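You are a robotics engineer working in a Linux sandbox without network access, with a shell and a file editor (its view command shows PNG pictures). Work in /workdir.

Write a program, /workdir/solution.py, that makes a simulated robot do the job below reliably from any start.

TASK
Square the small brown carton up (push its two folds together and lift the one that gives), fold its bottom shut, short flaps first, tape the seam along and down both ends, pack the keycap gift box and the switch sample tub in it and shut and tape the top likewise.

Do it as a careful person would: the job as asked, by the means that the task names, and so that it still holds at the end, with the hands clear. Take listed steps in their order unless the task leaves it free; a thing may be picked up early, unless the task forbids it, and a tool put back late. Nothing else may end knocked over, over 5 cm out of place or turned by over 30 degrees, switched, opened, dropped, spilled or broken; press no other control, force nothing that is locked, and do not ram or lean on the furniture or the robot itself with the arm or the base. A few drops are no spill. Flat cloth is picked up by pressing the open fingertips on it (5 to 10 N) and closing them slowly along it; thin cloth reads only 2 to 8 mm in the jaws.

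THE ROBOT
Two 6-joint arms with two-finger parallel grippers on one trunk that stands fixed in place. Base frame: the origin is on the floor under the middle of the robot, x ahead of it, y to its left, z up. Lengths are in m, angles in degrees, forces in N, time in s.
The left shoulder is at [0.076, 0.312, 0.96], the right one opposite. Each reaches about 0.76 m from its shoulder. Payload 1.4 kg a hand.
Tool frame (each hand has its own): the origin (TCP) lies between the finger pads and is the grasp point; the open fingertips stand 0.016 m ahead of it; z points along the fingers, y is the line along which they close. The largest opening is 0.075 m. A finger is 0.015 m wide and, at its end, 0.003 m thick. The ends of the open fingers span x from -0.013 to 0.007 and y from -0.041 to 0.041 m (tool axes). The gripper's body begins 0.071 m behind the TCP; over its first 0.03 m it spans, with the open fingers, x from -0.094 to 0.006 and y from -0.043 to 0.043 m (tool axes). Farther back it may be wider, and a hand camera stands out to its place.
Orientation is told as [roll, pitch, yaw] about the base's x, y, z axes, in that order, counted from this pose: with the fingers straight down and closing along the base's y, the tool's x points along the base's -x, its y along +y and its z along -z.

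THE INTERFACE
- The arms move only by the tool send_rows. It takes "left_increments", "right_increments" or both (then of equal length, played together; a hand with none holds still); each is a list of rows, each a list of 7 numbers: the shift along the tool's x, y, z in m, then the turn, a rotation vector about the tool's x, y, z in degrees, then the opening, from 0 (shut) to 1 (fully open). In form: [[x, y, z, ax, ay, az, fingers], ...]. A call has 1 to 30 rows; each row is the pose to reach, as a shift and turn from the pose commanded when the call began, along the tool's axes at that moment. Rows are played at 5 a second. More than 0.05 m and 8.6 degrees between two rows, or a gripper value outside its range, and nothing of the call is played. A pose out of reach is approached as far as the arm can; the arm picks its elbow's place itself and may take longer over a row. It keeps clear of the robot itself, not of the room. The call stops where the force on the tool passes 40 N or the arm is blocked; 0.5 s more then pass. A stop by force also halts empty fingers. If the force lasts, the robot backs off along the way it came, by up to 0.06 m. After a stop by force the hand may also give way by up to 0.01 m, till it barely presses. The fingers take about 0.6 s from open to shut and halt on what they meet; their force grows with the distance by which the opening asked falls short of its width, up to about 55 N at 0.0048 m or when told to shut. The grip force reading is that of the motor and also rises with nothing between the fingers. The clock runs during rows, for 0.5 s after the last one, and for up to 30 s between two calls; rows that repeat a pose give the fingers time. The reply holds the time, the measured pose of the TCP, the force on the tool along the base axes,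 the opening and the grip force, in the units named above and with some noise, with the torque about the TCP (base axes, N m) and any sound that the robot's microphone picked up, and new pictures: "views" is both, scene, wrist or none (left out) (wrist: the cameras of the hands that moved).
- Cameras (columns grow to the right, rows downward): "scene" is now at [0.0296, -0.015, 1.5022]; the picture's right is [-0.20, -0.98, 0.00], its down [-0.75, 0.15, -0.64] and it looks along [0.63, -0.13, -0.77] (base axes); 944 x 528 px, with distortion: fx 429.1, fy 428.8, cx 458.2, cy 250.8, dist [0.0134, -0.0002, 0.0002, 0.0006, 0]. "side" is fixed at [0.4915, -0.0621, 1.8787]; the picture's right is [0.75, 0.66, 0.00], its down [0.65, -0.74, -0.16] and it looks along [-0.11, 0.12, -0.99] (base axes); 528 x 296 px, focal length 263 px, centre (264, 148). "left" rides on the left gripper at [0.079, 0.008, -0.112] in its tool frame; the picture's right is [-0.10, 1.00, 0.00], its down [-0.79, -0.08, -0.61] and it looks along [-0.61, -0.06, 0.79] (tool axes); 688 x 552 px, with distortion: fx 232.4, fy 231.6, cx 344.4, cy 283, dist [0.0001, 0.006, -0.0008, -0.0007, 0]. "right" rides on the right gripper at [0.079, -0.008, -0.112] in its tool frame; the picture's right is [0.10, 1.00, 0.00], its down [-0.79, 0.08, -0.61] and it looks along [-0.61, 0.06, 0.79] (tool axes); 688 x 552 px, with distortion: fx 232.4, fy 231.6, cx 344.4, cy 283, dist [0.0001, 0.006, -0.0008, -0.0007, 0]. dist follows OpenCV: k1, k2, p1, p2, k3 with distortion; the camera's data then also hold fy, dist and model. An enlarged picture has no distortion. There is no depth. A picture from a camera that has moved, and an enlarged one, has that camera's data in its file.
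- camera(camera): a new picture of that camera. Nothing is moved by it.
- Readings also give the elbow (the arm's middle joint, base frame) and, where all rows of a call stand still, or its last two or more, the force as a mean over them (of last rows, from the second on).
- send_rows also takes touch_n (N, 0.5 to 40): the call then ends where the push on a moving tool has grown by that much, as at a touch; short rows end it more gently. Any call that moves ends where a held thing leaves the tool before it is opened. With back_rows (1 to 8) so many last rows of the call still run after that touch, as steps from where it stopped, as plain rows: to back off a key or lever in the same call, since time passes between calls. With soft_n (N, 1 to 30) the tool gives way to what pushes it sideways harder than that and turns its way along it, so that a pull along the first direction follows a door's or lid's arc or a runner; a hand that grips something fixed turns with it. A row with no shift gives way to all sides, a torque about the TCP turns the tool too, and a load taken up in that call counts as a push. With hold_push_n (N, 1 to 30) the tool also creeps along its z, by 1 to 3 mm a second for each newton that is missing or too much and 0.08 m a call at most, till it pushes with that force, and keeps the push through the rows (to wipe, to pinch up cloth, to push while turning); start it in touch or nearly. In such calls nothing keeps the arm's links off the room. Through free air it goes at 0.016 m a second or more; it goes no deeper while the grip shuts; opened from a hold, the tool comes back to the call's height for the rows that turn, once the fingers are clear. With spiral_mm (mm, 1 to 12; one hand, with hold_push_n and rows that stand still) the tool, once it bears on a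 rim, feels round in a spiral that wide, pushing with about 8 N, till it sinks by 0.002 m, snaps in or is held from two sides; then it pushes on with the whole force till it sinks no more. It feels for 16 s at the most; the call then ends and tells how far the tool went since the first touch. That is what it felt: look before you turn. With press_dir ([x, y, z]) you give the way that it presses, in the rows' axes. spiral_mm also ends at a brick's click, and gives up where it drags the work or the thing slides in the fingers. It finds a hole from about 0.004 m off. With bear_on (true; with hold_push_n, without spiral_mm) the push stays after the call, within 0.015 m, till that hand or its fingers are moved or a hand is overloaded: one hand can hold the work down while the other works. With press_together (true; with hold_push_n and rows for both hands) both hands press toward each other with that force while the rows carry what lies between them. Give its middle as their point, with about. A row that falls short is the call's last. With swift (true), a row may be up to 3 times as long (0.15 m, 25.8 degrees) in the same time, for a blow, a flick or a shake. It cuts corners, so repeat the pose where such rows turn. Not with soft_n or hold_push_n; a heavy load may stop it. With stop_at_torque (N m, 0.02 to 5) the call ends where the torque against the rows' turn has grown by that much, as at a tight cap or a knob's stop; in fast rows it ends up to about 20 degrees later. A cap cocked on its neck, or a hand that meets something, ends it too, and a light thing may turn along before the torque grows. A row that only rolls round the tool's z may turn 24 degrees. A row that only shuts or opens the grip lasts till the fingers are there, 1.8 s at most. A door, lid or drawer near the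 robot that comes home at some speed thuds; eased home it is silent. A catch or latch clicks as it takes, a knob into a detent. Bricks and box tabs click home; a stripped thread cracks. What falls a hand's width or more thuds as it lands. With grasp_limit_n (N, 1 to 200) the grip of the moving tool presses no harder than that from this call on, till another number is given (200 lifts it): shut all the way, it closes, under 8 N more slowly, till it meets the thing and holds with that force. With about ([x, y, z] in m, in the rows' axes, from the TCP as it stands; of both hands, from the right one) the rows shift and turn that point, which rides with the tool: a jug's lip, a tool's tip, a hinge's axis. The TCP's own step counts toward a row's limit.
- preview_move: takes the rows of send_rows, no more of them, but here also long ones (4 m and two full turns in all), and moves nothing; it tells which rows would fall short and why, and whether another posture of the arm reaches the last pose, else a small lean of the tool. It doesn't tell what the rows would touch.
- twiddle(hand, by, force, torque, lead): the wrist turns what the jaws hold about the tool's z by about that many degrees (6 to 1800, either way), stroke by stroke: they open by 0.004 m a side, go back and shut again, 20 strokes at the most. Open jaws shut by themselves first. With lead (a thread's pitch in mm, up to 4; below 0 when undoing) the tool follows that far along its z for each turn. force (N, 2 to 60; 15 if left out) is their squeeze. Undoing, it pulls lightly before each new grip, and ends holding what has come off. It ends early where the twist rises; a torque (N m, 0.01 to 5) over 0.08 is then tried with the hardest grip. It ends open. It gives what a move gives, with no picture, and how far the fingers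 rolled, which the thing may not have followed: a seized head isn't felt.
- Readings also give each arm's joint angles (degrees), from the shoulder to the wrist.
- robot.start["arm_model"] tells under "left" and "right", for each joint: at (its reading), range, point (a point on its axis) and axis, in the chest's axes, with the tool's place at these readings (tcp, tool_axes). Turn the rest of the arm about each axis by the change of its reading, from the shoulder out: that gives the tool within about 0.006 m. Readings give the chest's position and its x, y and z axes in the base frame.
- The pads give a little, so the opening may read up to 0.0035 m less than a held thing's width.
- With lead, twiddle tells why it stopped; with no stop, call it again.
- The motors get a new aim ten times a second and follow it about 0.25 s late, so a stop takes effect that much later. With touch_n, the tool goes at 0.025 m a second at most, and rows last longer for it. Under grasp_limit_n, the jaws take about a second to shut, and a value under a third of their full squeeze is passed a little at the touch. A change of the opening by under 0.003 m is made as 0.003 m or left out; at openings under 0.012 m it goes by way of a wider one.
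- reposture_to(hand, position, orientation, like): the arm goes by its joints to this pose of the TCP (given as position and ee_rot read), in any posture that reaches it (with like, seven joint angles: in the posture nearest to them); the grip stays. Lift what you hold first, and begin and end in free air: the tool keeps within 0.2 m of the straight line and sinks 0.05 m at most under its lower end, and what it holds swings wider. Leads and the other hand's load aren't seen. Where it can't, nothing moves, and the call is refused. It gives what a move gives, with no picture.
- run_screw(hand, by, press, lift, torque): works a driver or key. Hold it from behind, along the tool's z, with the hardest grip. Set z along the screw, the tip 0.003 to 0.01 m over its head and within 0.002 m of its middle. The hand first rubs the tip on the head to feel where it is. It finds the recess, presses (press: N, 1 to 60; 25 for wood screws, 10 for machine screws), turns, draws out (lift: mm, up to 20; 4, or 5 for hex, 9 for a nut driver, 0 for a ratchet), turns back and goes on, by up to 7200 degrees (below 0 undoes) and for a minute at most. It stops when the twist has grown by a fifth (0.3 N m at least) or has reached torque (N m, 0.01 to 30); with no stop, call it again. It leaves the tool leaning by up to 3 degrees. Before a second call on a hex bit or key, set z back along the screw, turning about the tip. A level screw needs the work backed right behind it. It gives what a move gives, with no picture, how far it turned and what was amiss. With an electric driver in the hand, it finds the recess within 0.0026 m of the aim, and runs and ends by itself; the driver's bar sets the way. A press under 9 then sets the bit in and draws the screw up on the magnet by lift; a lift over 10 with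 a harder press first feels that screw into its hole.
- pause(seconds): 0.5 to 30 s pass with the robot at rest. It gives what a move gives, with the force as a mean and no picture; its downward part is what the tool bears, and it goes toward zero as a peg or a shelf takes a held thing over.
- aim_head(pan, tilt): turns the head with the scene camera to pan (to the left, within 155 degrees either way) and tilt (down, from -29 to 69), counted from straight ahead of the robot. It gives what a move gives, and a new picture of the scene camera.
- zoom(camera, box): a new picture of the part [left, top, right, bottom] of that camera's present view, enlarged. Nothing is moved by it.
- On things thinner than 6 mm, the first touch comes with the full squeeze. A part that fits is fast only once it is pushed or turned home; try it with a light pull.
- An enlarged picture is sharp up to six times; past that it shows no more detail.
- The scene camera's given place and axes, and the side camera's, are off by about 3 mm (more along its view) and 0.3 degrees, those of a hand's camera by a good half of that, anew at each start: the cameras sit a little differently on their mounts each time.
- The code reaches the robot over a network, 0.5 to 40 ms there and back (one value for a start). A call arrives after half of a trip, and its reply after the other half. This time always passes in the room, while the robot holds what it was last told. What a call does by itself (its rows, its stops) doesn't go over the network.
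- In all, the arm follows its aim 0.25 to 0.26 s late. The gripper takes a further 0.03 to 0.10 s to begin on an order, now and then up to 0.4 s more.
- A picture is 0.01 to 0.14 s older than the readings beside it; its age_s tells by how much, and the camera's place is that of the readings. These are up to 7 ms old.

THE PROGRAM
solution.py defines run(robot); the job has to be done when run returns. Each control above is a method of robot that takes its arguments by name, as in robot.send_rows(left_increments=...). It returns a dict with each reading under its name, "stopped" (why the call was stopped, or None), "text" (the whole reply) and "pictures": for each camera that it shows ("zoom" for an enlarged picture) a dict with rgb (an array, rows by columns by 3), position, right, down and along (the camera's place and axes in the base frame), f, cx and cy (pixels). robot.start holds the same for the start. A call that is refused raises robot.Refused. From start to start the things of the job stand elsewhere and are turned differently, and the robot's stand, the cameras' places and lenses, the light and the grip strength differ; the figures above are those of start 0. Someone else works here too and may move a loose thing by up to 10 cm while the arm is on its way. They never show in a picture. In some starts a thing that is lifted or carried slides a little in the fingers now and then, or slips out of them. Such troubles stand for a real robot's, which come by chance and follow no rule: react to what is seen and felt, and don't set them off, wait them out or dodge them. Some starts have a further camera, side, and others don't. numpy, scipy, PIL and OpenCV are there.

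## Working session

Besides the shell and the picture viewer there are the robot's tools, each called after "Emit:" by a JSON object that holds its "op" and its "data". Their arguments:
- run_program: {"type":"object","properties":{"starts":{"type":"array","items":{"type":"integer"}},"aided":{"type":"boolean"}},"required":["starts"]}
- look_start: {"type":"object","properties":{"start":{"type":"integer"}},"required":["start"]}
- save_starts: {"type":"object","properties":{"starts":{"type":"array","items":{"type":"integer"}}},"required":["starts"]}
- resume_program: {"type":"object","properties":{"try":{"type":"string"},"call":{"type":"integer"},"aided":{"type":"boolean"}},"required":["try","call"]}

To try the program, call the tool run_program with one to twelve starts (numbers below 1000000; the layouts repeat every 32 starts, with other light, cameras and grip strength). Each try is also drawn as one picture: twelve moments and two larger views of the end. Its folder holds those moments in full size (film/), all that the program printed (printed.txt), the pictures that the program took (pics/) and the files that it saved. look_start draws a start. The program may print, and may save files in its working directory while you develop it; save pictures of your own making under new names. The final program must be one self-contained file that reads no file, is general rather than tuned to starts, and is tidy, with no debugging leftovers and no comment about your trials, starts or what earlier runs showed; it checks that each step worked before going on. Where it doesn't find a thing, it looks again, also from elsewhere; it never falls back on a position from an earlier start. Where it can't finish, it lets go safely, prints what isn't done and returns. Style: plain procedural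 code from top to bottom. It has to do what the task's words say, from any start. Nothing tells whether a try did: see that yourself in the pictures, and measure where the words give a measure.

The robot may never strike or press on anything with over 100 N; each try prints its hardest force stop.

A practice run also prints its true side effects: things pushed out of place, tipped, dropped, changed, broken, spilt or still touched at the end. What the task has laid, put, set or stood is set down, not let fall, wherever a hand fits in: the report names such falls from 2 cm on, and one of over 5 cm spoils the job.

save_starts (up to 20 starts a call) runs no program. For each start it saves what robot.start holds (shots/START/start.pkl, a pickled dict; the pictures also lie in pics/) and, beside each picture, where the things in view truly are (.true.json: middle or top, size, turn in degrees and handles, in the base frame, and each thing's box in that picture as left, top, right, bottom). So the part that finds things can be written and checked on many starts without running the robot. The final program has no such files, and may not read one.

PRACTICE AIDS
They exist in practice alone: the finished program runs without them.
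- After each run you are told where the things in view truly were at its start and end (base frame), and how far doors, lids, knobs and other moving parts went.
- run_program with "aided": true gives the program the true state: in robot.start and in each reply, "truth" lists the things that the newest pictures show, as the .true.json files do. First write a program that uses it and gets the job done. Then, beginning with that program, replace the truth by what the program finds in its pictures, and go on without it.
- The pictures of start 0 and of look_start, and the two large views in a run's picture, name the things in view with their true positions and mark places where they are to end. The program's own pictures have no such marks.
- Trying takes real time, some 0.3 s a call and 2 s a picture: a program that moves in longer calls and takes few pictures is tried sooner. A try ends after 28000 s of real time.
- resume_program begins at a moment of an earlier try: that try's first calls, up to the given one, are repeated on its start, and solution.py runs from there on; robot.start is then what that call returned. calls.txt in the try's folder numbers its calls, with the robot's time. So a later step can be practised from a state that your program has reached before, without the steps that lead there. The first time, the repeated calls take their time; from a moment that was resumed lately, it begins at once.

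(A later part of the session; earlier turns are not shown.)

```bash
cd /workdir; python3 - <<'E'
import json,pickle
for s in range(32):
    th={}
    for c in ['scene','right','left','side']:
        try: d=json.load(open(f'shots/{s}/pics/000_{c}.true.json'))
        except Exception as e: continue
        for t in d['things']: th.setdefault(t['name'],t)
    st=pickle.load(open(f'shots/{s}/start.pkl','rb'))
    print('==',s,list(st['pictures']),st['chest position'],st['head pan, tilt'],st['left_position'],st['right_position'])
    for n,t in th.items():
        if 'shirt' in n: continue
        if 'moves' in t: 
            if s<3: print('   ',n,t['centre'],t['pivot'],t['axis'],t['now'])
            continue
        print('   ',n,t.get('centre',t.get('top')),t['size'],t['yaw'],t.get('foot_top_z'),t.get('handles',''))
E
```

```text
== 0 ['scene', 'right', 'left', 'side'] [0.0002, -0.0, 0.9599] [-11.3, 49.9] [0.2518, 0.4746, 0.9998] [0.2688, -0.4483, 1.014]
    small brown carton [0.525, -0.057, 0.742] [0.22, 0.101, 0.004] -105.0 [0.74, 0.743] 
    keycap gift box [0.503, 0.188, 0.758] [0.11, 0.052, 0.036] -30.0 [0.74, 0.776] 
    small brown carton inside [0.482, -0.045, 0.818] [0.208, 0.138] -105.0 None 
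    switch sample tub [0.381, 0.189, 0.761] [0.053, 0.053, 0.042] 99.0 [0.74, 0.782] 
    teal tape gun [0.527, -0.454, 0.769] [0.307, 0.125, 0.058] 11.0 [0.74, 0.798] [[0.438, -0.49, 0.769]]
    small brown carton right bottom flap [0.394, -0.213, 0.744] [0.431, -0.223, 0.744] [0.27, 0.96, -0.03] -0.0
    small brown carton back bottom flap [0.399, -0.178, 0.751] [0.436, -0.188, 0.751] [-0.27, -0.96, 0.0] 0.0
    small brown carton back wall [0.485, -0.202, 0.751] [0.456, -0.308, 0.749] [-0.96, 0.27, 0.0] 178.0
    small brown carton right top flap [0.558, -0.258, 0.744] [0.521, -0.248, 0.744] [-0.27, -0.96, 0.03] -0.0
== 1 ['scene', 'right', 'left', 'side'] [-0.0, 0.0, 0.9599] [2.0, 60.5] [0.3542, 0.4851, 0.9514] [0.2953, -0.1551, 1.0256]
    small brown carton [0.412, -0.117, 0.742] [0.22, 0.101, 0.004] -70.0 [0.74, 0.743] 
    keycap gift box [0.54, 0.085, 0.758] [0.11, 0.052, 0.036] 14.0 [0.74, 0.776] 
    small brown carton inside [0.37, -0.132, 0.818] [0.208, 0.138] -70.0 None 
    switch sample tub [0.39, 0.071, 0.761] [0.053, 0.053, 0.042] -151.0 [0.74, 0.782] 
    small brown carton left bottom flap [0.32, -0.112, 0.748] [0.356, -0.099, 0.748] [0.34, -0.94, 0.03] 0.0
    small brown carton front bottom flap [0.329, -0.146, 0.742] [0.365, -0.134, 0.742] [-0.34, 0.94, 0.0] 0.0
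    small brown carton left wall [0.4, -0.084, 0.748] [0.426, -0.154, 0.749] [-0.94, -0.34, 0.0] 2.0
    small brown carton back bottom flap [0.379, -0.288, 0.751] [0.415, -0.275, 0.751] [0.34, -0.94, 0.0] 0.0
    small brown carton back wall [0.463, -0.258, 0.751] [0.499, -0.361, 0.749] [-0.94, -0.34, 0.0] 178.0
    small brown carton left top flap [0.48, -0.055, 0.748] [0.444, -0.068, 0.748] [-0.34, 0.94, -0.03] 0.0
    small brown carton front top flap [0.496, -0.087, 0.742] [0.46, -0.1, 0.742] [0.34, -0.94, 0.0] 0.0
    small brown carton back top flap [0.546, -0.228, 0.751] [0.51, -0.241, 0.751] [-0.34, 0.94, 0.0] 0.0
    mould leaflet [0.721, 0.36, 0.873] [0.42, 0.193, 0.265] 90.0 [0.74, 1.005] 
== 2 ['scene', 'right', 'left', 'side'] [0.0001, -0.0, 0.9599] [-13.6, 62.9] [0.2935, 0.5619, 0.9521] [0.3262, -0.0765, 0.952]
    small brown carton [0.405, -0.025, 0.742] [0.22, 0.101, 0.004] -90.0 [0.74, 0.743] 
    keycap gift box [0.365, 0.177, 0.758] [0.11, 0.052, 0.036] -178.0 [0.74, 0.776] 
    small brown carton inside [0.36, -0.025, 0.818] [0.208, 0.138] -90.0 None 
    switch sample tub [0.477, 0.259, 0.761] [0.053, 0.053, 0.042] 26.0 [0.74, 0.782] 
    small brown carton front bottom flap [0.316, -0.025, 0.742] [0.354, -0.025, 0.742] [0.0, 1.0, 0.0] 0.0
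    small brown carton left bottom flap [0.32, 0.01, 0.748] [0.358, 0.01, 0.748] [0.0, -1.0, 0.03] 0.0
    small brown carton back bottom flap [0.316, -0.175, 0.751] [0.354, -0.175, 0.751] [0.0, -1.0, 0.0] 0.0
    small brown carton left wall [0.405, 0.01, 0.748] [0.405, -0.065, 0.749] [-1.0, 0.0, 0.0] 2.0
    small brown carton back wall [0.405, -0.175, 0.751] [0.405, -0.285, 0.749] [-1.0, 0.0, 0.0] 178.0
    small brown carton front top flap [0.494, -0.025, 0.742] [0.456, -0.025, 0.742] [0.0, -1.0, 0.0] 0.0
    small brown carton left top flap [0.49, 0.01, 0.748] [0.452, 0.01, 0.748] [0.0, 1.0, -0.03] 0.0
    small brown carton back top flap [0.494, -0.175, 0.751] [0.456, -0.175, 0.751] [0.0, 1.0, 0.0] 0.0
    macro pad leaflet [0.671, -0.15, 0.873] [0.42, 0.193, 0.265] 90.0 [0.74, 1.005] 
== 3 ['scene', 'right', 'left', 'side'] [0.0002, -0.0, 0.9599] [14.7, 60.3] [0.2327, 0.4896, 1.0074] [0.2829, -0.429, 0.9852]
    small brown carton [0.407, -0.033, 0.742] [0.22, 0.101, 0.004] -95.0 [0.74, 0.743] 
    keycap gift box [0.382, 0.204, 0.758] [0.11, 0.052, 0.036] -169.0 [0.74, 0.776] 
    small brown carton inside [0.363, -0.029, 0.818] [0.208, 0.138] -95.0 None 
    switch sample tub [0.513, 0.301, 0.761] [0.053, 0.053, 0.042] 41.0 [0.74, 0.782] 
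    teal tape gun [0.473, -0.458, 0.769] [0.307, 0.125, 0.058] -2.0 [0.74, 0.798] [[0.379, -0.472, 0.769]]
== 4 ['scene', 'right', 'left', 'side'] [-0.0001, 0.0001, 0.9599] [-3.6, 66.6] [0.3087, 0.5478, 0.9522] [0.2565, -0.0936, 1.0044]
    small brown carton [0.505, -0.025, 0.742] [0.22, 0.101, 0.004] -90.0 [0.74, 0.743] 
    keycap gift box [0.535, 0.191, 0.758] [0.11, 0.052, 0.036] -68.0 [0.74, 0.776] 
    small brown carton inside [0.46, -0.025, 0.818] [0.208, 0.138] -90.0 None 
    switch sample tub [0.437, 0.147, 0.761] [0.053, 0.053, 0.042] -105.0 [0.74, 0.782] 
== 5 ['scene', 'right', 'left', 'side'] [0.0, 0.0001, 0.96] [-18.9, 65.3] [0.3041, 0.1397, 1.0199] [0.3358, -0.2078, 0.9766]
    small brown carton [0.459, -0.102, 0.742] [0.22, 0.101, 0.004] -75.0 [0.74, 0.743] 
    keycap gift box [0.511, 0.098, 0.758] [0.11, 0.052, 0.036] -6.0 [0.74, 0.776] 
    small brown carton inside [0.416, -0.114, 0.818] [0.208, 0.138] -75.0 None 
    switch sample tub [0.359, 0.152, 0.761] [0.053, 0.053, 0.042] 39.0 [0.74, 0.782] 
== 6 ['scene', 'right', 'left', 'side'] [-0.0001, -0.0001, 0.9602] [-2.6, 58.8] [0.2703, 0.4477, 0.9805] [0.3481, -0.1864, 0.9522]
    small brown carton [0.492, -0.089, 0.742] [0.22, 0.101, 0.004] -73.0 [0.74, 0.743] 
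    keycap gift box [0.525, 0.163, 0.758] [0.11, 0.052, 0.036] -159.0 [0.74, 0.776] 
    small brown carton inside [0.45, -0.102, 0.818] [0.208, 0.138] -73.0 None 
    switch sample tub [0.67, 0.019, 0.761] [0.053, 0.053, 0.042] 27.0 [0.74, 0.782] 
== 7 ['scene', 'right', 'left', 'side'] [-0.0, 0.0002, 0.9598] [10.7, 47.9] [0.2647, 0.4543, 1.0198] [0.3194, -0.5314, 0.951]
    small brown carton [0.534, -0.09, 0.742] [0.22, 0.101, 0.004] -104.0 [0.74, 0.743] 
    keycap gift box [0.633, 0.107, 0.758] [0.11, 0.052, 0.036] 120.0 [0.74, 0.776] 
    small brown carton inside [0.491, -0.079, 0.818] [0.208, 0.138] -104.0 None 
    switch sample tub [0.523, 0.134, 0.761] [0.053, 0.053, 0.042] -35.0 [0.74, 0.782] 
    teal tape gun [0.649, -0.515, 0.769] [0.307, 0.125, 0.058] 4.0 [0.74, 0.798] [[0.557, -0.539, 0.769]]
== 8 ['scene', 'right', 'left', 'side'] [0.0, 0.0, 0.96] [15.3, 58.6] [0.2717, 0.4495, 0.9997] [0.2494, -0.4744, 1.0059]
    small brown carton [0.505, -0.125, 0.742] [0.22, 0.101, 0.004] -90.0 [0.74, 0.743] 
    keycap gift box [0.595, 0.153, 0.758] [0.11, 0.052, 0.036] 46.0 [0.74, 0.776] 
    small brown carton inside [0.46, -0.125, 0.818] [0.208, 0.138] -90.0 None 
    switch sample tub [0.469, 0.149, 0.761] [0.053, 0.053, 0.042] -117.0 [0.74, 0.782] 
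    teal tape gun [0.544, -0.541, 0.769] [0.307, 0.125, 0.058] 10.0 [0.74, 0.798] [[0.455, -0.574, 0.769]]
== 9 ['scene', 'right', 'left', 'side'] [0.0, -0.0001, 0.9599] [-9.0, 59.0] [0.3129, 0.118, 0.9911] [0.2782, -0.1844, 1.0109]
    keycap gift box [0.455, 0.164, 0.758] [0.11, 0.052, 0.036] -170.0 [0.74, 0.776] 
    small brown carton inside [0.442, -0.122, 0.818] [0.208, 0.138] -98.0 None 
    switch sample tub [0.575, 0.036, 0.761] [0.053, 0.053, 0.042] 82.0 [0.74, 0.782] 
== 10 ['scene', 'right', 'left', 'side'] [-0.0, 0.0001, 0.9599] [35.1, 54.0] [0.235, 0.4879, 1.0179] [0.3266, -0.0713, 0.9521]
    small brown carton [0.446, -0.005, 0.742] [0.22, 0.101, 0.004] -85.0 [0.74, 0.743] 
    keycap gift box [0.473, 0.261, 0.758] [0.11, 0.052, 0.036] 171.0 [0.74, 0.776] 
    small brown carton inside [0.402, -0.009, 0.818] [0.208, 0.138] -85.0 None 
    switch sample tub [0.609, 0.171, 0.761] [0.053, 0.053, 0.042] 23.0 [0.74, 0.782] 
== 11 ['scene', 'right', 'left', 'side'] [0.0, 0.0001, 0.9601] [-5.2, 58.8] [0.3492, 0.1854, 0.9518] [0.3037, -0.1382, 0.9766]
    keycap gift box [0.583, 0.149, 0.758] [0.11, 0.052, 0.036] -166.0 [0.74, 0.776] 
    small brown carton inside [0.46, -0.036, 0.818] [0.208, 0.138] -97.0 None 
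    switch sample tub [0.447, 0.144, 0.761] [0.053, 0.053, 0.042] -8.0 [0.74, 0.782] 
== 12 ['scene', 'right', 'left', 'side'] [0.0, -0.0, 0.9601] [0.3, 56.9] [0.3626, 0.158, 0.9522] [0.3545, -0.1738, 0.9521]
    small brown carton [0.474, -0.109, 0.742] [0.22, 0.101, 0.004] -98.0 [0.74, 0.743] 
    keycap gift box [0.605, 0.106, 0.758] [0.11, 0.052, 0.036] 85.0 [0.74, 0.776] 
    small brown carton inside [0.43, -0.103, 0.818] [0.208, 0.138] -98.0 None 
    switch sample tub [0.49, 0.088, 0.761] [0.053, 0.053, 0.042] -166.0 [0.74, 0.782] 
    mould leaflet [0.771, 0.26, 0.873] [0.42, 0.193, 0.265] 90.0 [0.74, 1.005] 
== 13 ['scene', 'right', 'left', 'side'] [0.0001, 0.0002, 0.9601] [-4.7, 59.8] [0.2959, 0.4039, 0.9904] [0.2977, -0.2596, 0.9942]
    small brown carton [0.442, -0.211, 0.742] [0.22, 0.101, 0.004] -94.0 [0.74, 0.743] 
    keycap gift box [0.478, 0.118, 0.758] [0.11, 0.052, 0.036] 12.0 [0.74, 0.776] 
    small brown carton inside [0.397, -0.208, 0.818] [0.208, 0.138] -94.0 None 
    switch sample tub [0.404, 0.019, 0.761] [0.053, 0.053, 0.042] -163.0 [0.74, 0.782] 
== 14 ['scene', 'right', 'left', 'side'] [0.0001, -0.0003, 0.9599] [-8.0, 65.4] [0.3222, 0.0886, 0.9522] [0.3254, -0.2231, 1.007]
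    small brown carton [0.405, -0.125, 0.742] [0.22, 0.101, 0.004] -90.0 [0.74, 0.743] 
    keycap gift box [0.445, 0.097, 0.758] [0.11, 0.052, 0.036] -132.0 [0.74, 0.776] 
    small brown carton inside [0.36, -0.125, 0.818] [0.208, 0.138] -90.0 None 
    switch sample tub [0.281, 0.104, 0.761] [0.053, 0.053, 0.042] 153.0 [0.74, 0.782] 
    macro pad leaflet [0.671, -0.25, 0.873] [0.42, 0.193, 0.265] 90.0 [0.74, 1.005] 
    teal tape gun [0.444, -0.541, 0.769] [0.307, 0.125, 0.058] 10.0 [0.74, 0.798] [[0.355, -0.574, 0.769]]
== 15 ['scene', 'right', 'left', 'side'] [-0.0001, -0.0001, 0.9598] [-2.7, 56.5] [0.2886, 0.4185, 0.9536] [0.3182, -0.234, 1.0129]
    small brown carton [0.528, -0.202, 0.742] [0.22, 0.101, 0.004] -98.0 [0.74, 0.743] 
    keycap gift box [0.555, 0.028, 0.758] [0.11, 0.052, 0.036] 103.0 [0.74, 0.776] 
    small brown carton inside [0.484, -0.196, 0.818] [0.208, 0.138] -98.0 None 
    switch sample tub [0.497, 0.143, 0.761] [0.053, 0.053, 0.042] -79.0 [0.74, 0.782] 
== 16 ['scene', 'right', 'left', 'side'] [-0.0002, 0.0001, 0.9601] [1.7, 63.8] [0.3099, 0.3697, 0.9513] [0.3197, -0.4123, 1.0004]
    small brown carton [0.381, -0.238, 0.742] [0.22, 0.101, 0.004] -84.0 [0.74, 0.743] 
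    keycap gift box [0.4, -0.067, 0.758] [0.11, 0.052, 0.036] 170.0 [0.74, 0.776] 
    small brown carton inside [0.337, -0.242, 0.818] [0.208, 0.138] -84.0 None 
    switch sample tub [0.543, -0.009, 0.761] [0.053, 0.053, 0.042] -24.0 [0.74, 0.782] 
    teal tape gun [0.462, -0.605, 0.769] [0.307, 0.125, 0.058] -3.0 [0.74, 0.798] [[0.368, -0.618, 0.769]]
    mould leaflet [0.671, 0.26, 0.873] [0.42, 0.193, 0.265] 90.0 [0.74, 1.005] 
== 17 ['scene', 'right', 'left', 'side'] [-0.0001, -0.0001, 0.9599] [-24.9, 49.5] [0.3515, 0.4938, 0.9507] [0.328, -0.2196, 0.9898]
    small brown carton [0.455, -0.125, 0.742] [0.22, 0.101, 0.004] -90.0 [0.74, 0.743] 
    keycap gift box [0.54, 0.149, 0.758] [0.11, 0.052, 0.036] -149.0 [0.74, 0.776] 
    small brown carton inside [0.41, -0.125, 0.818] [0.208, 0.138] -90.0 None 
    switch sample tub [0.587, 0.027, 0.761] [0.053, 0.053, 0.042] 156.0 [0.74, 0.782] 
    teal tape gun [0.494, -0.541, 0.769] [0.307, 0.125, 0.058] 10.0 [0.74, 0.798] [[0.405, -0.574, 0.769]]
== 18 ['scene', 'right', 'left', 'side'] [0.0002, 0.0001, 0.96] [22.9, 60.5] [0.2685, 0.456, 1.0244] [0.3605, -0.1613, 0.9521]
    small brown carton [0.476, -0.118, 0.742] [0.22, 0.101, 0.004] -89.0 [0.74, 0.743] 
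    keycap gift box [0.51, 0.196, 0.758] [0.11, 0.052, 0.036] -162.0 [0.74, 0.776] 
    small brown carton inside [0.431, -0.119, 0.818] [0.208, 0.138] -89.0 None 
    switch sample tub [0.338, 0.175, 0.761] [0.053, 0.053, 0.042] 173.0 [0.74, 0.782] 
    macro pad leaflet [0.721, -0.2, 0.873] [0.42, 0.193, 0.265] 90.0 [0.74, 1.005] 
    teal tape gun [0.554, -0.506, 0.769] [0.307, 0.125, 0.058] 3.0 [0.74, 0.798] [[0.462, -0.528, 0.769]]
== 19 ['scene', 'right', 'left', 'side'] [0.0, -0.0, 0.9601] [12.0, 62.0] [0.355, 0.1745, 0.952] [0.3593, -0.1627, 0.952]
    small brown carton [0.435, -0.097, 0.742] [0.22, 0.101, 0.004] -88.0 [0.74, 0.743] 
    keycap gift box [0.432, 0.155, 0.758] [0.11, 0.052, 0.036] 126.0 [0.74, 0.776] 
    small brown carton inside [0.39, -0.099, 0.818] [0.208, 0.138] -88.0 None 
    switch sample tub [0.293, 0.189, 0.761] [0.053, 0.053, 0.042] 29.0 [0.74, 0.782] 
    macro pad leaflet [0.671, -0.2, 0.873] [0.42, 0.193, 0.265] 90.0 [0.74, 1.005] 
    mould leaflet [0.671, 0.36, 0.873] [0.42, 0.193, 0.265] 90.0 [0.74, 1.005] 
== 20 ['scene', 'right', 'left', 'side'] [-0.0001, -0.0001, 0.96] [-22.5, 55.4] [0.3498, 0.4954, 0.952] [0.2984, -0.1494, 1.0073]
    small brown carton [0.505, -0.125, 0.742] [0.22, 0.101, 0.004] -90.0 [0.74, 0.743] 
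    keycap gift box [0.416, 0.146, 0.758] [0.11, 0.052, 0.036] 9.0 [0.74, 0.776] 
    small brown carton inside [0.46, -0.125, 0.818] [0.208, 0.138] -90.0 None 
    switch sample tub [0.59, 0.04, 0.761] [0.053, 0.053, 0.042] 36.0 [0.74, 0.782] 
== 21 ['scene', 'right', 'left', 'side'] [-0.0001, -0.0, 0.9599] [-8.7, 58.3] [0.2578, 0.0886, 0.9991] [0.3628, -0.229, 0.952]
    keycap gift box [0.541, 0.07, 0.758] [0.11, 0.052, 0.036] -154.0 [0.74, 0.776] 
    small brown carton inside [0.466, -0.119, 0.818] [0.208, 0.138] -102.0 None 
    switch sample tub [0.407, 0.069, 0.761] [0.053, 0.053, 0.042] -164.0 [0.74, 0.782] 
    macro pad leaflet [0.771, -0.3, 0.873] [0.42, 0.193, 0.265] 90.0 [0.74, 1.005] 
== 22 ['scene', 'right', 'left', 'side'] [0.0001, 0.0001, 0.9602] [13.4, 46.1] [0.3371, 0.5125, 0.9517] [0.2865, -0.1715, 1.0123]
    small brown carton [0.497, -0.07, 0.742] [0.22, 0.101, 0.004] -72.0 [0.74, 0.743] 
    keycap gift box [0.467, 0.147, 0.758] [0.11, 0.052, 0.036] 178.0 [0.74, 0.776] 
    small brown carton inside [0.455, -0.084, 0.818] [0.208, 0.138] -72.0 None 
    switch sample tub [0.68, 0.023, 0.761] [0.053, 0.053, 0.042] 140.0 [0.74, 0.782] 
== 23 ['scene', 'right', 'left', 'side'] [0.0001, -0.0, 0.96] [24.8, 55.3] [0.2657, 0.5822, 0.9531] [0.2927, -0.4089, 0.9504]
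    small brown carton [0.455, 0.025, 0.742] [0.22, 0.101, 0.004] -90.0 [0.74, 0.743] 
    keycap gift box [0.38, 0.306, 0.758] [0.11, 0.052, 0.036] 168.0 [0.74, 0.776] 
    small brown carton inside [0.41, 0.025, 0.818] [0.208, 0.138] -90.0 None 
    switch sample tub [0.421, 0.221, 0.761] [0.053, 0.053, 0.042] -16.0 [0.74, 0.782] 
    teal tape gun [0.494, -0.391, 0.769] [0.307, 0.125, 0.058] 10.0 [0.74, 0.798] [[0.405, -0.424, 0.769]]
== 24 ['scene', 'right', 'left', 'side'] [-0.0, 0.0001, 0.9598] [-6.3, 48.0] [0.2874, 0.4241, 1.0007] [0.3296, -0.2167, 0.9818]
    small brown carton [0.495, -0.178, 0.742] [0.22, 0.101, 0.004] -72.0 [0.74, 0.743] 
    keycap gift box [0.602, 0.1, 0.758] [0.11, 0.052, 0.036] 96.0 [0.74, 0.776] 
    small brown carton inside [0.453, -0.192, 0.818] [0.208, 0.138] -72.0 None 
    switch sample tub [0.494, 0.098, 0.761] [0.053, 0.053, 0.042] 42.0 [0.74, 0.782] 
== 25 ['scene', 'right', 'left', 'side'] [-0.0002, -0.0001, 0.9599] [4.1, 63.2] [0.3173, 0.1061, 0.9518] [0.3399, -0.2007, 0.9521]
    small brown carton [0.406, -0.117, 0.742] [0.22, 0.101, 0.004] -84.0 [0.74, 0.743] 
    keycap gift box [0.427, 0.109, 0.758] [0.11, 0.052, 0.036] -72.0 [0.74, 0.776] 
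    small brown carton inside [0.362, -0.122, 0.818] [0.208, 0.138] -84.0 None 
    switch sample tub [0.334, 0.075, 0.761] [0.053, 0.053, 0.042] -85.0 [0.74, 0.782] 
    macro pad leaflet [0.671, -0.25, 0.873] [0.42, 0.193, 0.265] 90.0 [0.74, 1.005] 
    teal tape gun [0.457, -0.563, 0.769] [0.307, 0.125, 0.058] 8.0 [0.74, 0.798] [[0.367, -0.593, 0.769]]
== 26 ['scene', 'right', 'left', 'side'] [-0.0002, -0.0001, 0.9599] [-9.6, 60.9] [0.3641, 0.4753, 0.9496] [0.3788, -0.2084, 0.9522]
    small brown carton [0.483, -0.162, 0.742] [0.22, 0.101, 0.004] -85.0 [0.74, 0.743] 
    keycap gift box [0.346, 0.038, 0.758] [0.11, 0.052, 0.036] -98.0 [0.74, 0.776] 
    small brown carton inside [0.439, -0.166, 0.818] [0.208, 0.138] -85.0 None 
    switch sample tub [0.455, 0.142, 0.761] [0.053, 0.053, 0.042] 70.0 [0.74, 0.782] 
    macro pad leaflet [0.721, -0.3, 0.873] [0.42, 0.193, 0.265] 90.0 [0.74, 1.005] 
== 27 ['scene', 'right', 'left', 'side'] [0.0001, -0.0, 0.9602] [-4.5, 59.4] [0.3436, 0.1938, 0.952] [0.3137, -0.1153, 0.9838]
    small brown carton [0.384, -0.023, 0.742] [0.22, 0.101, 0.004] -84.0 [0.74, 0.743] 
    keycap gift box [0.385, 0.183, 0.758] [0.11, 0.052, 0.036] 59.0 [0.74, 0.776] 
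    small brown carton inside [0.34, -0.027, 0.818] [0.208, 0.138] -84.0 None 
    switch sample tub [0.547, 0.151, 0.761] [0.053, 0.053, 0.042] -153.0 [0.74, 0.782] 
    teal tape gun [0.492, -0.451, 0.769] [0.307, 0.125, 0.058] -2.0 [0.74, 0.798] [[0.398, -0.465, 0.769]]
    macro pad leaflet [0.721, -0.15, 0.873] [0.42, 0.193, 0.265] 90.0 [0.74, 1.005] 
== 28 ['scene', 'right', 'left', 'side'] [0.0001, -0.0001, 0.9599] [-13.3, 47.9] [0.3403, 0.5082, 0.9523] [0.3671, -0.2089, 0.9519]
    small brown carton [0.501, -0.103, 0.742] [0.22, 0.101, 0.004] -68.0 [0.74, 0.743] 
    keycap gift box [0.573, 0.173, 0.758] [0.11, 0.052, 0.036] 3.0 [0.74, 0.776] 
    small brown carton inside [0.459, -0.12, 0.818] [0.208, 0.138] -68.0 None 
    switch sample tub [0.502, 0.091, 0.761] [0.053, 0.053, 0.042] 15.0 [0.74, 0.782] 
    teal tape gun [0.568, -0.491, 0.769] [0.307, 0.125, 0.058] 10.0 [0.74, 0.798] [[0.479, -0.523, 0.769]]
== 29 ['scene', 'right', 'left', 'side'] [-0.0, -0.0001, 0.9599] [-6.8, 56.2] [0.2813, 0.4308, 0.9831] [0.3382, -0.2035, 0.9522]
    small brown carton [0.438, -0.132, 0.742] [0.22, 0.101, 0.004] -93.0 [0.74, 0.743] 
    keycap gift box [0.434, 0.082, 0.758] [0.11, 0.052, 0.036] 84.0 [0.74, 0.776] 
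    small brown carton inside [0.394, -0.13, 0.818] [0.208, 0.138] -93.0 None 
    switch sample tub [0.636, 0.043, 0.761] [0.053, 0.053, 0.042] -69.0 [0.74, 0.782] 
    macro pad leaflet [0.721, -0.25, 0.873] [0.42, 0.193, 0.265] 90.0 [0.74, 1.005] 
    teal tape gun [0.472, -0.571, 0.769] [0.307, 0.125, 0.058] 4.0 [0.74, 0.798] [[0.38, -0.595, 0.769]]
== 30 ['scene', 'right', 'left', 'side'] [-0.0, -0.0001, 0.96] [18.0, 65.6] [0.3482, 0.187, 0.953] [0.2983, -0.1506, 1.0179]
    small brown carton [0.353, -0.05, 0.742] [0.22, 0.101, 0.004] -72.0 [0.74, 0.743] 
    keycap gift box [0.328, 0.211, 0.758] [0.11, 0.052, 0.036] 102.0 [0.74, 0.776] 
    small brown carton inside [0.311, -0.064, 0.818] [0.208, 0.138] -72.0 None 
    switch sample tub [0.52, 0.062, 0.761] [0.053, 0.053, 0.042] 52.0 [0.74, 0.782] 
    mould leaflet [0.671, 0.41, 0.873] [0.42, 0.193, 0.265] 90.0 [0.74, 1.005] 
    macro pad leaflet [0.671, -0.15, 0.873] [0.42, 0.193, 0.265] 90.0 [0.74, 1.005] 
== 31 ['scene', 'right', 'left', 'side'] [0.0002, -0.0001, 0.9601] [9.4, 50.6] [0.3716, 0.4555, 0.9516] [0.3266, -0.2219, 0.9519]
    small brown carton [0.486, -0.192, 0.742] [0.22, 0.101, 0.004] -90.0 [0.74, 0.743] 
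    keycap gift box [0.556, 0.095, 0.758] [0.11, 0.052, 0.036] 47.0 [0.74, 0.776] 
    small brown carton inside [0.442, -0.192, 0.818] [0.208, 0.138] -90.0 None 
    switch sample tub [0.489, -0.021, 0.761] [0.053, 0.053, 0.042] 127.0 [0.74, 0.782] 
```

```bash
cd /workdir; mkdir -p tmp; python3 - <<'E'
import pickle,numpy as np
from PIL import Image, ImageDraw
for k in range(4):
    W=Image.new('RGB',(944*2,528*4))
    for i in range(8):
        s=k*8+i
        st=pickle.load(open(f'shots/{s}/start.pkl','rb'))
        im=Image.fromarray(st['pictures']['scene']['rgb'])
        ImageDraw.Draw(im).text((5,5),str(s),fill=(255,0,0))
        W.paste(im,((i%2)*944,(i//2)*528))
    W.save(f'tmp/m{k}.jpg',quality=90)
E
```

```text
(no output)
```

View /workdir/tmp/m0.jpg

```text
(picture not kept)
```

View /workdir/tmp/m3.jpg

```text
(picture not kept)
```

```bash
cd /workdir; cat > solution.py <<'E'
import numpy as np, json, os, sys
def run(robot):
    print(os.getcwd(), os.listdir('.'), sys.version)
    print([m for m in dir(robot) if not m.startswith('_')])
    for t in robot.start.get('truth', []): print(t)
    r = robot.zoom(camera='scene', box=[560,190,700,340])
    print(r.keys()); print(r['text'])
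    r = robot.zoom(camera='scene', box=[360,240,570,380])
    r = robot.zoom(camera='scene', box=[260,280,370,420])
    r = robot.zoom(camera='right', box=[270,225,400,375])
    r = robot.aim_head(pan=-40,tilt=55)
    print(r['text'])
    for t in r.get('truth', []): print(t)
E
```

```text
(no output)
```

Emit:
{"op": "run_program", "data": {"starts": [0], "aided": true}}

```text
start 0: the program ran to its end; ended at 2 s after 5 calls; force stops 0; side effects: none; picture: runs/003_start0/film.png
truly, at the start (base frame, m): small brown carton middle [0.525, -0.057, 0.742], turned -105.0 degrees; keycap gift box middle [0.503, 0.188, 0.758], turned -30.0 degrees; small brown carton inside top [0.482, -0.045, 0.818], turned -105.0 degrees; switch sample tub middle [0.381, 0.189, 0.761], turned 99.0 degrees; folded green t-shirt middle [0.486, 0.564, 0.77], turned -89.0 degrees; folded green t-shirt middle [0.483, 0.555, 0.75], turned -91.0 degrees; teal tape gun middle [0.527, -0.454, 0.769], turned 11.0 degrees; small brown carton right bottom flap middle [0.394, -0.213, 0.744], turned to -0.0 degrees (shut 90.0, open 0.0); small brown carton back bottom flap middle [0.399, -0.178, 0.751], turned to 0.0 degrees (shut 90.0, open 0.0); small brown carton back wall middle [0.485, -0.202, 0.751], turned to 178.0 degrees (shut 90.0, open 0.0); small brown carton right top flap middle [0.558, -0.258, 0.744], turned to -0.0 degrees (shut 90.0, open 0.0)
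truly, at the end (base frame, m): small brown carton middle [0.525, -0.057, 0.742], turned -105.0 degrees; keycap gift box middle [0.503, 0.188, 0.758], turned -30.0 degrees; small brown carton inside top [0.482, -0.045, 0.818], turned -105.0 degrees; switch sample tub middle [0.381, 0.189, 0.761], turned 99.0 degrees; folded green t-shirt middle [0.486, 0.564, 0.77], turned -89.0 degrees; folded green t-shirt middle [0.483, 0.555, 0.75], turned -91.0 degrees; teal tape gun middle [0.527, -0.454, 0.769], turned 11.0 degrees; small brown carton right bottom flap middle [0.394, -0.213, 0.744], turned to -0.0 degrees (shut 90.0, open 0.0); small brown carton back bottom flap middle [0.399, -0.178, 0.751], turned to 0.0 degrees (shut 90.0, open 0.0); small brown carton right wall middle [0.476, -0.236, 0.744], turned to 2.0 degrees (shut 90.0, open 0.0); small brown carton back wall middle [0.485, -0.202, 0.751], turned to 178.0 degrees (shut 90.0, open 0.0); small brown carton right top flap middle [0.558, -0.258, 0.744], turned to -0.0 degrees (shut 90.0, open 0.0)
truly, parts that move: small brown carton right bottom flap turns from 90 (shut) to 0 (open) degrees: -0 at the start, -0 to -0 on the way, -0 at the end; small brown carton back bottom flap turns from 90 (shut) to 0 (open) degrees: 0 at the start, 0 to 0 on the way, 0 at the end; small brown carton back wall turns from 90 (shut) to 0 (open) degrees: 178 at the start, 178 to 178 on the way, 178 at the end; small brown carton right top flap turns from 90 (shut) to 0 (open) degrees: -0 at the start, -0 to -0 on the way, -0 at the end; small brown carton right wall turns from 90 (shut) to 0 (open) degrees: 2 at the start, 2 to 2 on the way, 2 at the end
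e_rot: [-0.4, 0.0, -0.2]
right_wrist_force: [0.1, -0.4, 0.7]
right_torque: [-0.03, 0.04, 0.0]
right_opening: 0.0751
right_grasp_force: 0.0
right_joint angles: [-30.2, 4.8, 0.0, 91.8, 83.2, 90.4, -30.0]
right_elbow: [0.096, -0.3209, 1.223]
chest position: [0.0002, -0.0, 0.9599]
chest axes: [[1.0, 0.0, 0.0], [0.0, 1.0, 0.0], [0.0, 0.0, 1.0]]
head pan, tilt: [-39.9, 55.0]
{'name': 'small brown carton', 'centre': [0.525, -0.057, 0.742], 'size': [0.22, 0.101, 0.004], 'yaw': -105.0, 'tilt': 0, 'foot_top_z': [0.74, 0.743]}
{'name': 'keycap gift box', 'centre': [0.503, 0.188, 0.758], 'size': [0.11, 0.052, 0.036], 'yaw': -30.0, 'tilt': 0, 'foot_top_z': [0.74, 0.776]}
{'name': 'small brown carton inside', 'top': [0.482, -0.045, 0.818], 'size': [0.208, 0.138], 'yaw': -105.0}
{'name': 'switch sample tub', 'centre': [0.381, 0.189, 0.761], 'size': [0.053, 0.053, 0.042], 'yaw': 99.0, 'tilt': 0, 'foot_top_z': [0.74, 0.782]}
{'name': 'folded green t-shirt', 'centre': [0.486, 0.564, 0.77], 'size': [0.163, 0.178, 0.02], 'yaw': -89.0, 'tilt': 0, 'foot_top_z': [0.76, 0.78]}
{'name': 'folded green t-shirt', 'centre': [0.483, 0.555, 0.75], 'size': [0.163, 0.178, 0.02], 'yaw': -91.0, 'tilt': 0, 'foot_top_z': [0.738, 0.762]}
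{'name': 'teal tape gun', 'centre': [0.527, -0.454, 0.769], 'size': [0.307, 0.125, 0.058], 'yaw': 11.0, 'tilt': 0, 'foot_top_z': [0.74, 0.798], 'handles': [[0.438, -0.49, 0.769]]}
{'name': 'small brown carton right bottom flap', 'centre': [0.394, -0.213, 0.744], 'handles': [[0.371, -0.182, 0.744]], 'moves': 'turns', 'axis': [0.27, 0.96, -0.03], 'pivot': [0.431, -0.223, 0.744], 'now': -0.0, 'shut_open': [90.0, 0.0]}
{'name': 'small brown carton back bottom flap', 'centre': [0.399, -0.178, 0.751], 'handles': [[0.361, -0.205, 0.751]], 'moves': 'turns', 'axis': [-0.27, -0.96, 0.0], 'pivot': [0.436, -0.188, 0.751], 'now': 0.0, 'shut_open': [90.0, 0.0]}
{'name': 'small brown carton right wall', 'centre': [0.476, -0.236, 0.744], 'moves': 'turns', 'axis': [-0.96, 0.27, 0.0], 'pivot': [0.496, -0.163, 0.743], 'now': 2.0, 'shut_open': [90.0, 0.0]}
{'name': 'small brown carton back wall', 'centre': [0.485, -0.202, 0.751], 'moves': 'turns', 'axis': [-0.96, 0.27, 0.0], 'pivot': [0.456, -0.308, 0.749], 'now': 178.0, 'shut_open': [90.0, 0.0]}
{'name': 'small brown carton right top flap', 'centre': [0.558, -0.258, 0.744], 'handles': [[0.586, -0.266, 0.744]], 'moves': 'turns', 'axis': [-0.27, -0.96, 0.03], 'pivot': [0.521, -0.248, 0.744], 'now': -0.0, 'shut_open': [90.0, 0.0]}
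```

```bash
cd /workdir; ls -R runs | head -50; head -c 2500 runs/003_start0/printed.txt | cut -c1-400 | head -5; cat runs/003_start0/calls.txt
```

```text
runs:
003_start0

runs/003_start0:
calls.txt
film
film.png
pics
printed.txt
solution.py

runs/003_start0/film:
00_0s.png
01_0s.png
02_0s.png
03_2s.png
04_2s.png
05_2s.png
06_2s.png
07_2s.png
08_2s.png
09_2s.png
10_2s.png
11_2s.png

runs/003_start0/pics:
000_left.json
000_left.png
000_right.json
000_right.png
000_scene.json
000_scene.png
000_side.json
000_side.png
001_zoom.json
001_zoom.png
002_zoom.json
002_zoom.png
003_zoom.json
003_zoom.png
004_zoom.json
004_zoom.png
005_scene.json
005_scene.png
/workdir/runs/003_start0 ['.link', 'solution.py', 'printed.txt', 'pics'] 3.13.15 (main, Aug  5 2026, 12:25:43) [GCC 15.3.0]
['Refused', 'start']
{'name': 'small brown carton', 'centre': [0.525, -0.057, 0.742], 'size': [0.22, 0.101, 0.004], 'yaw': -105.0, 'tilt': 0, 'foot_top_z': [0.74, 0.743]}
{'name': 'keycap gift box', 'centre': [0.503, 0.188, 0.758], 'size': [0.11, 0.052, 0.036], 'yaw': -30.0, 'tilt': 0, 'foot_top_z': [0.74, 0.776]}
{'name': 'small brown carton inside', 'top': [0.482, -0.045, 0.818], 'size': [0.208, 0.138], 'yaw': -105.0}
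1 0.1 s zoom
2 0.1 s zoom
3 0.1 s zoom
4 0.1 s zoom
5 1.5 s aim_head
```

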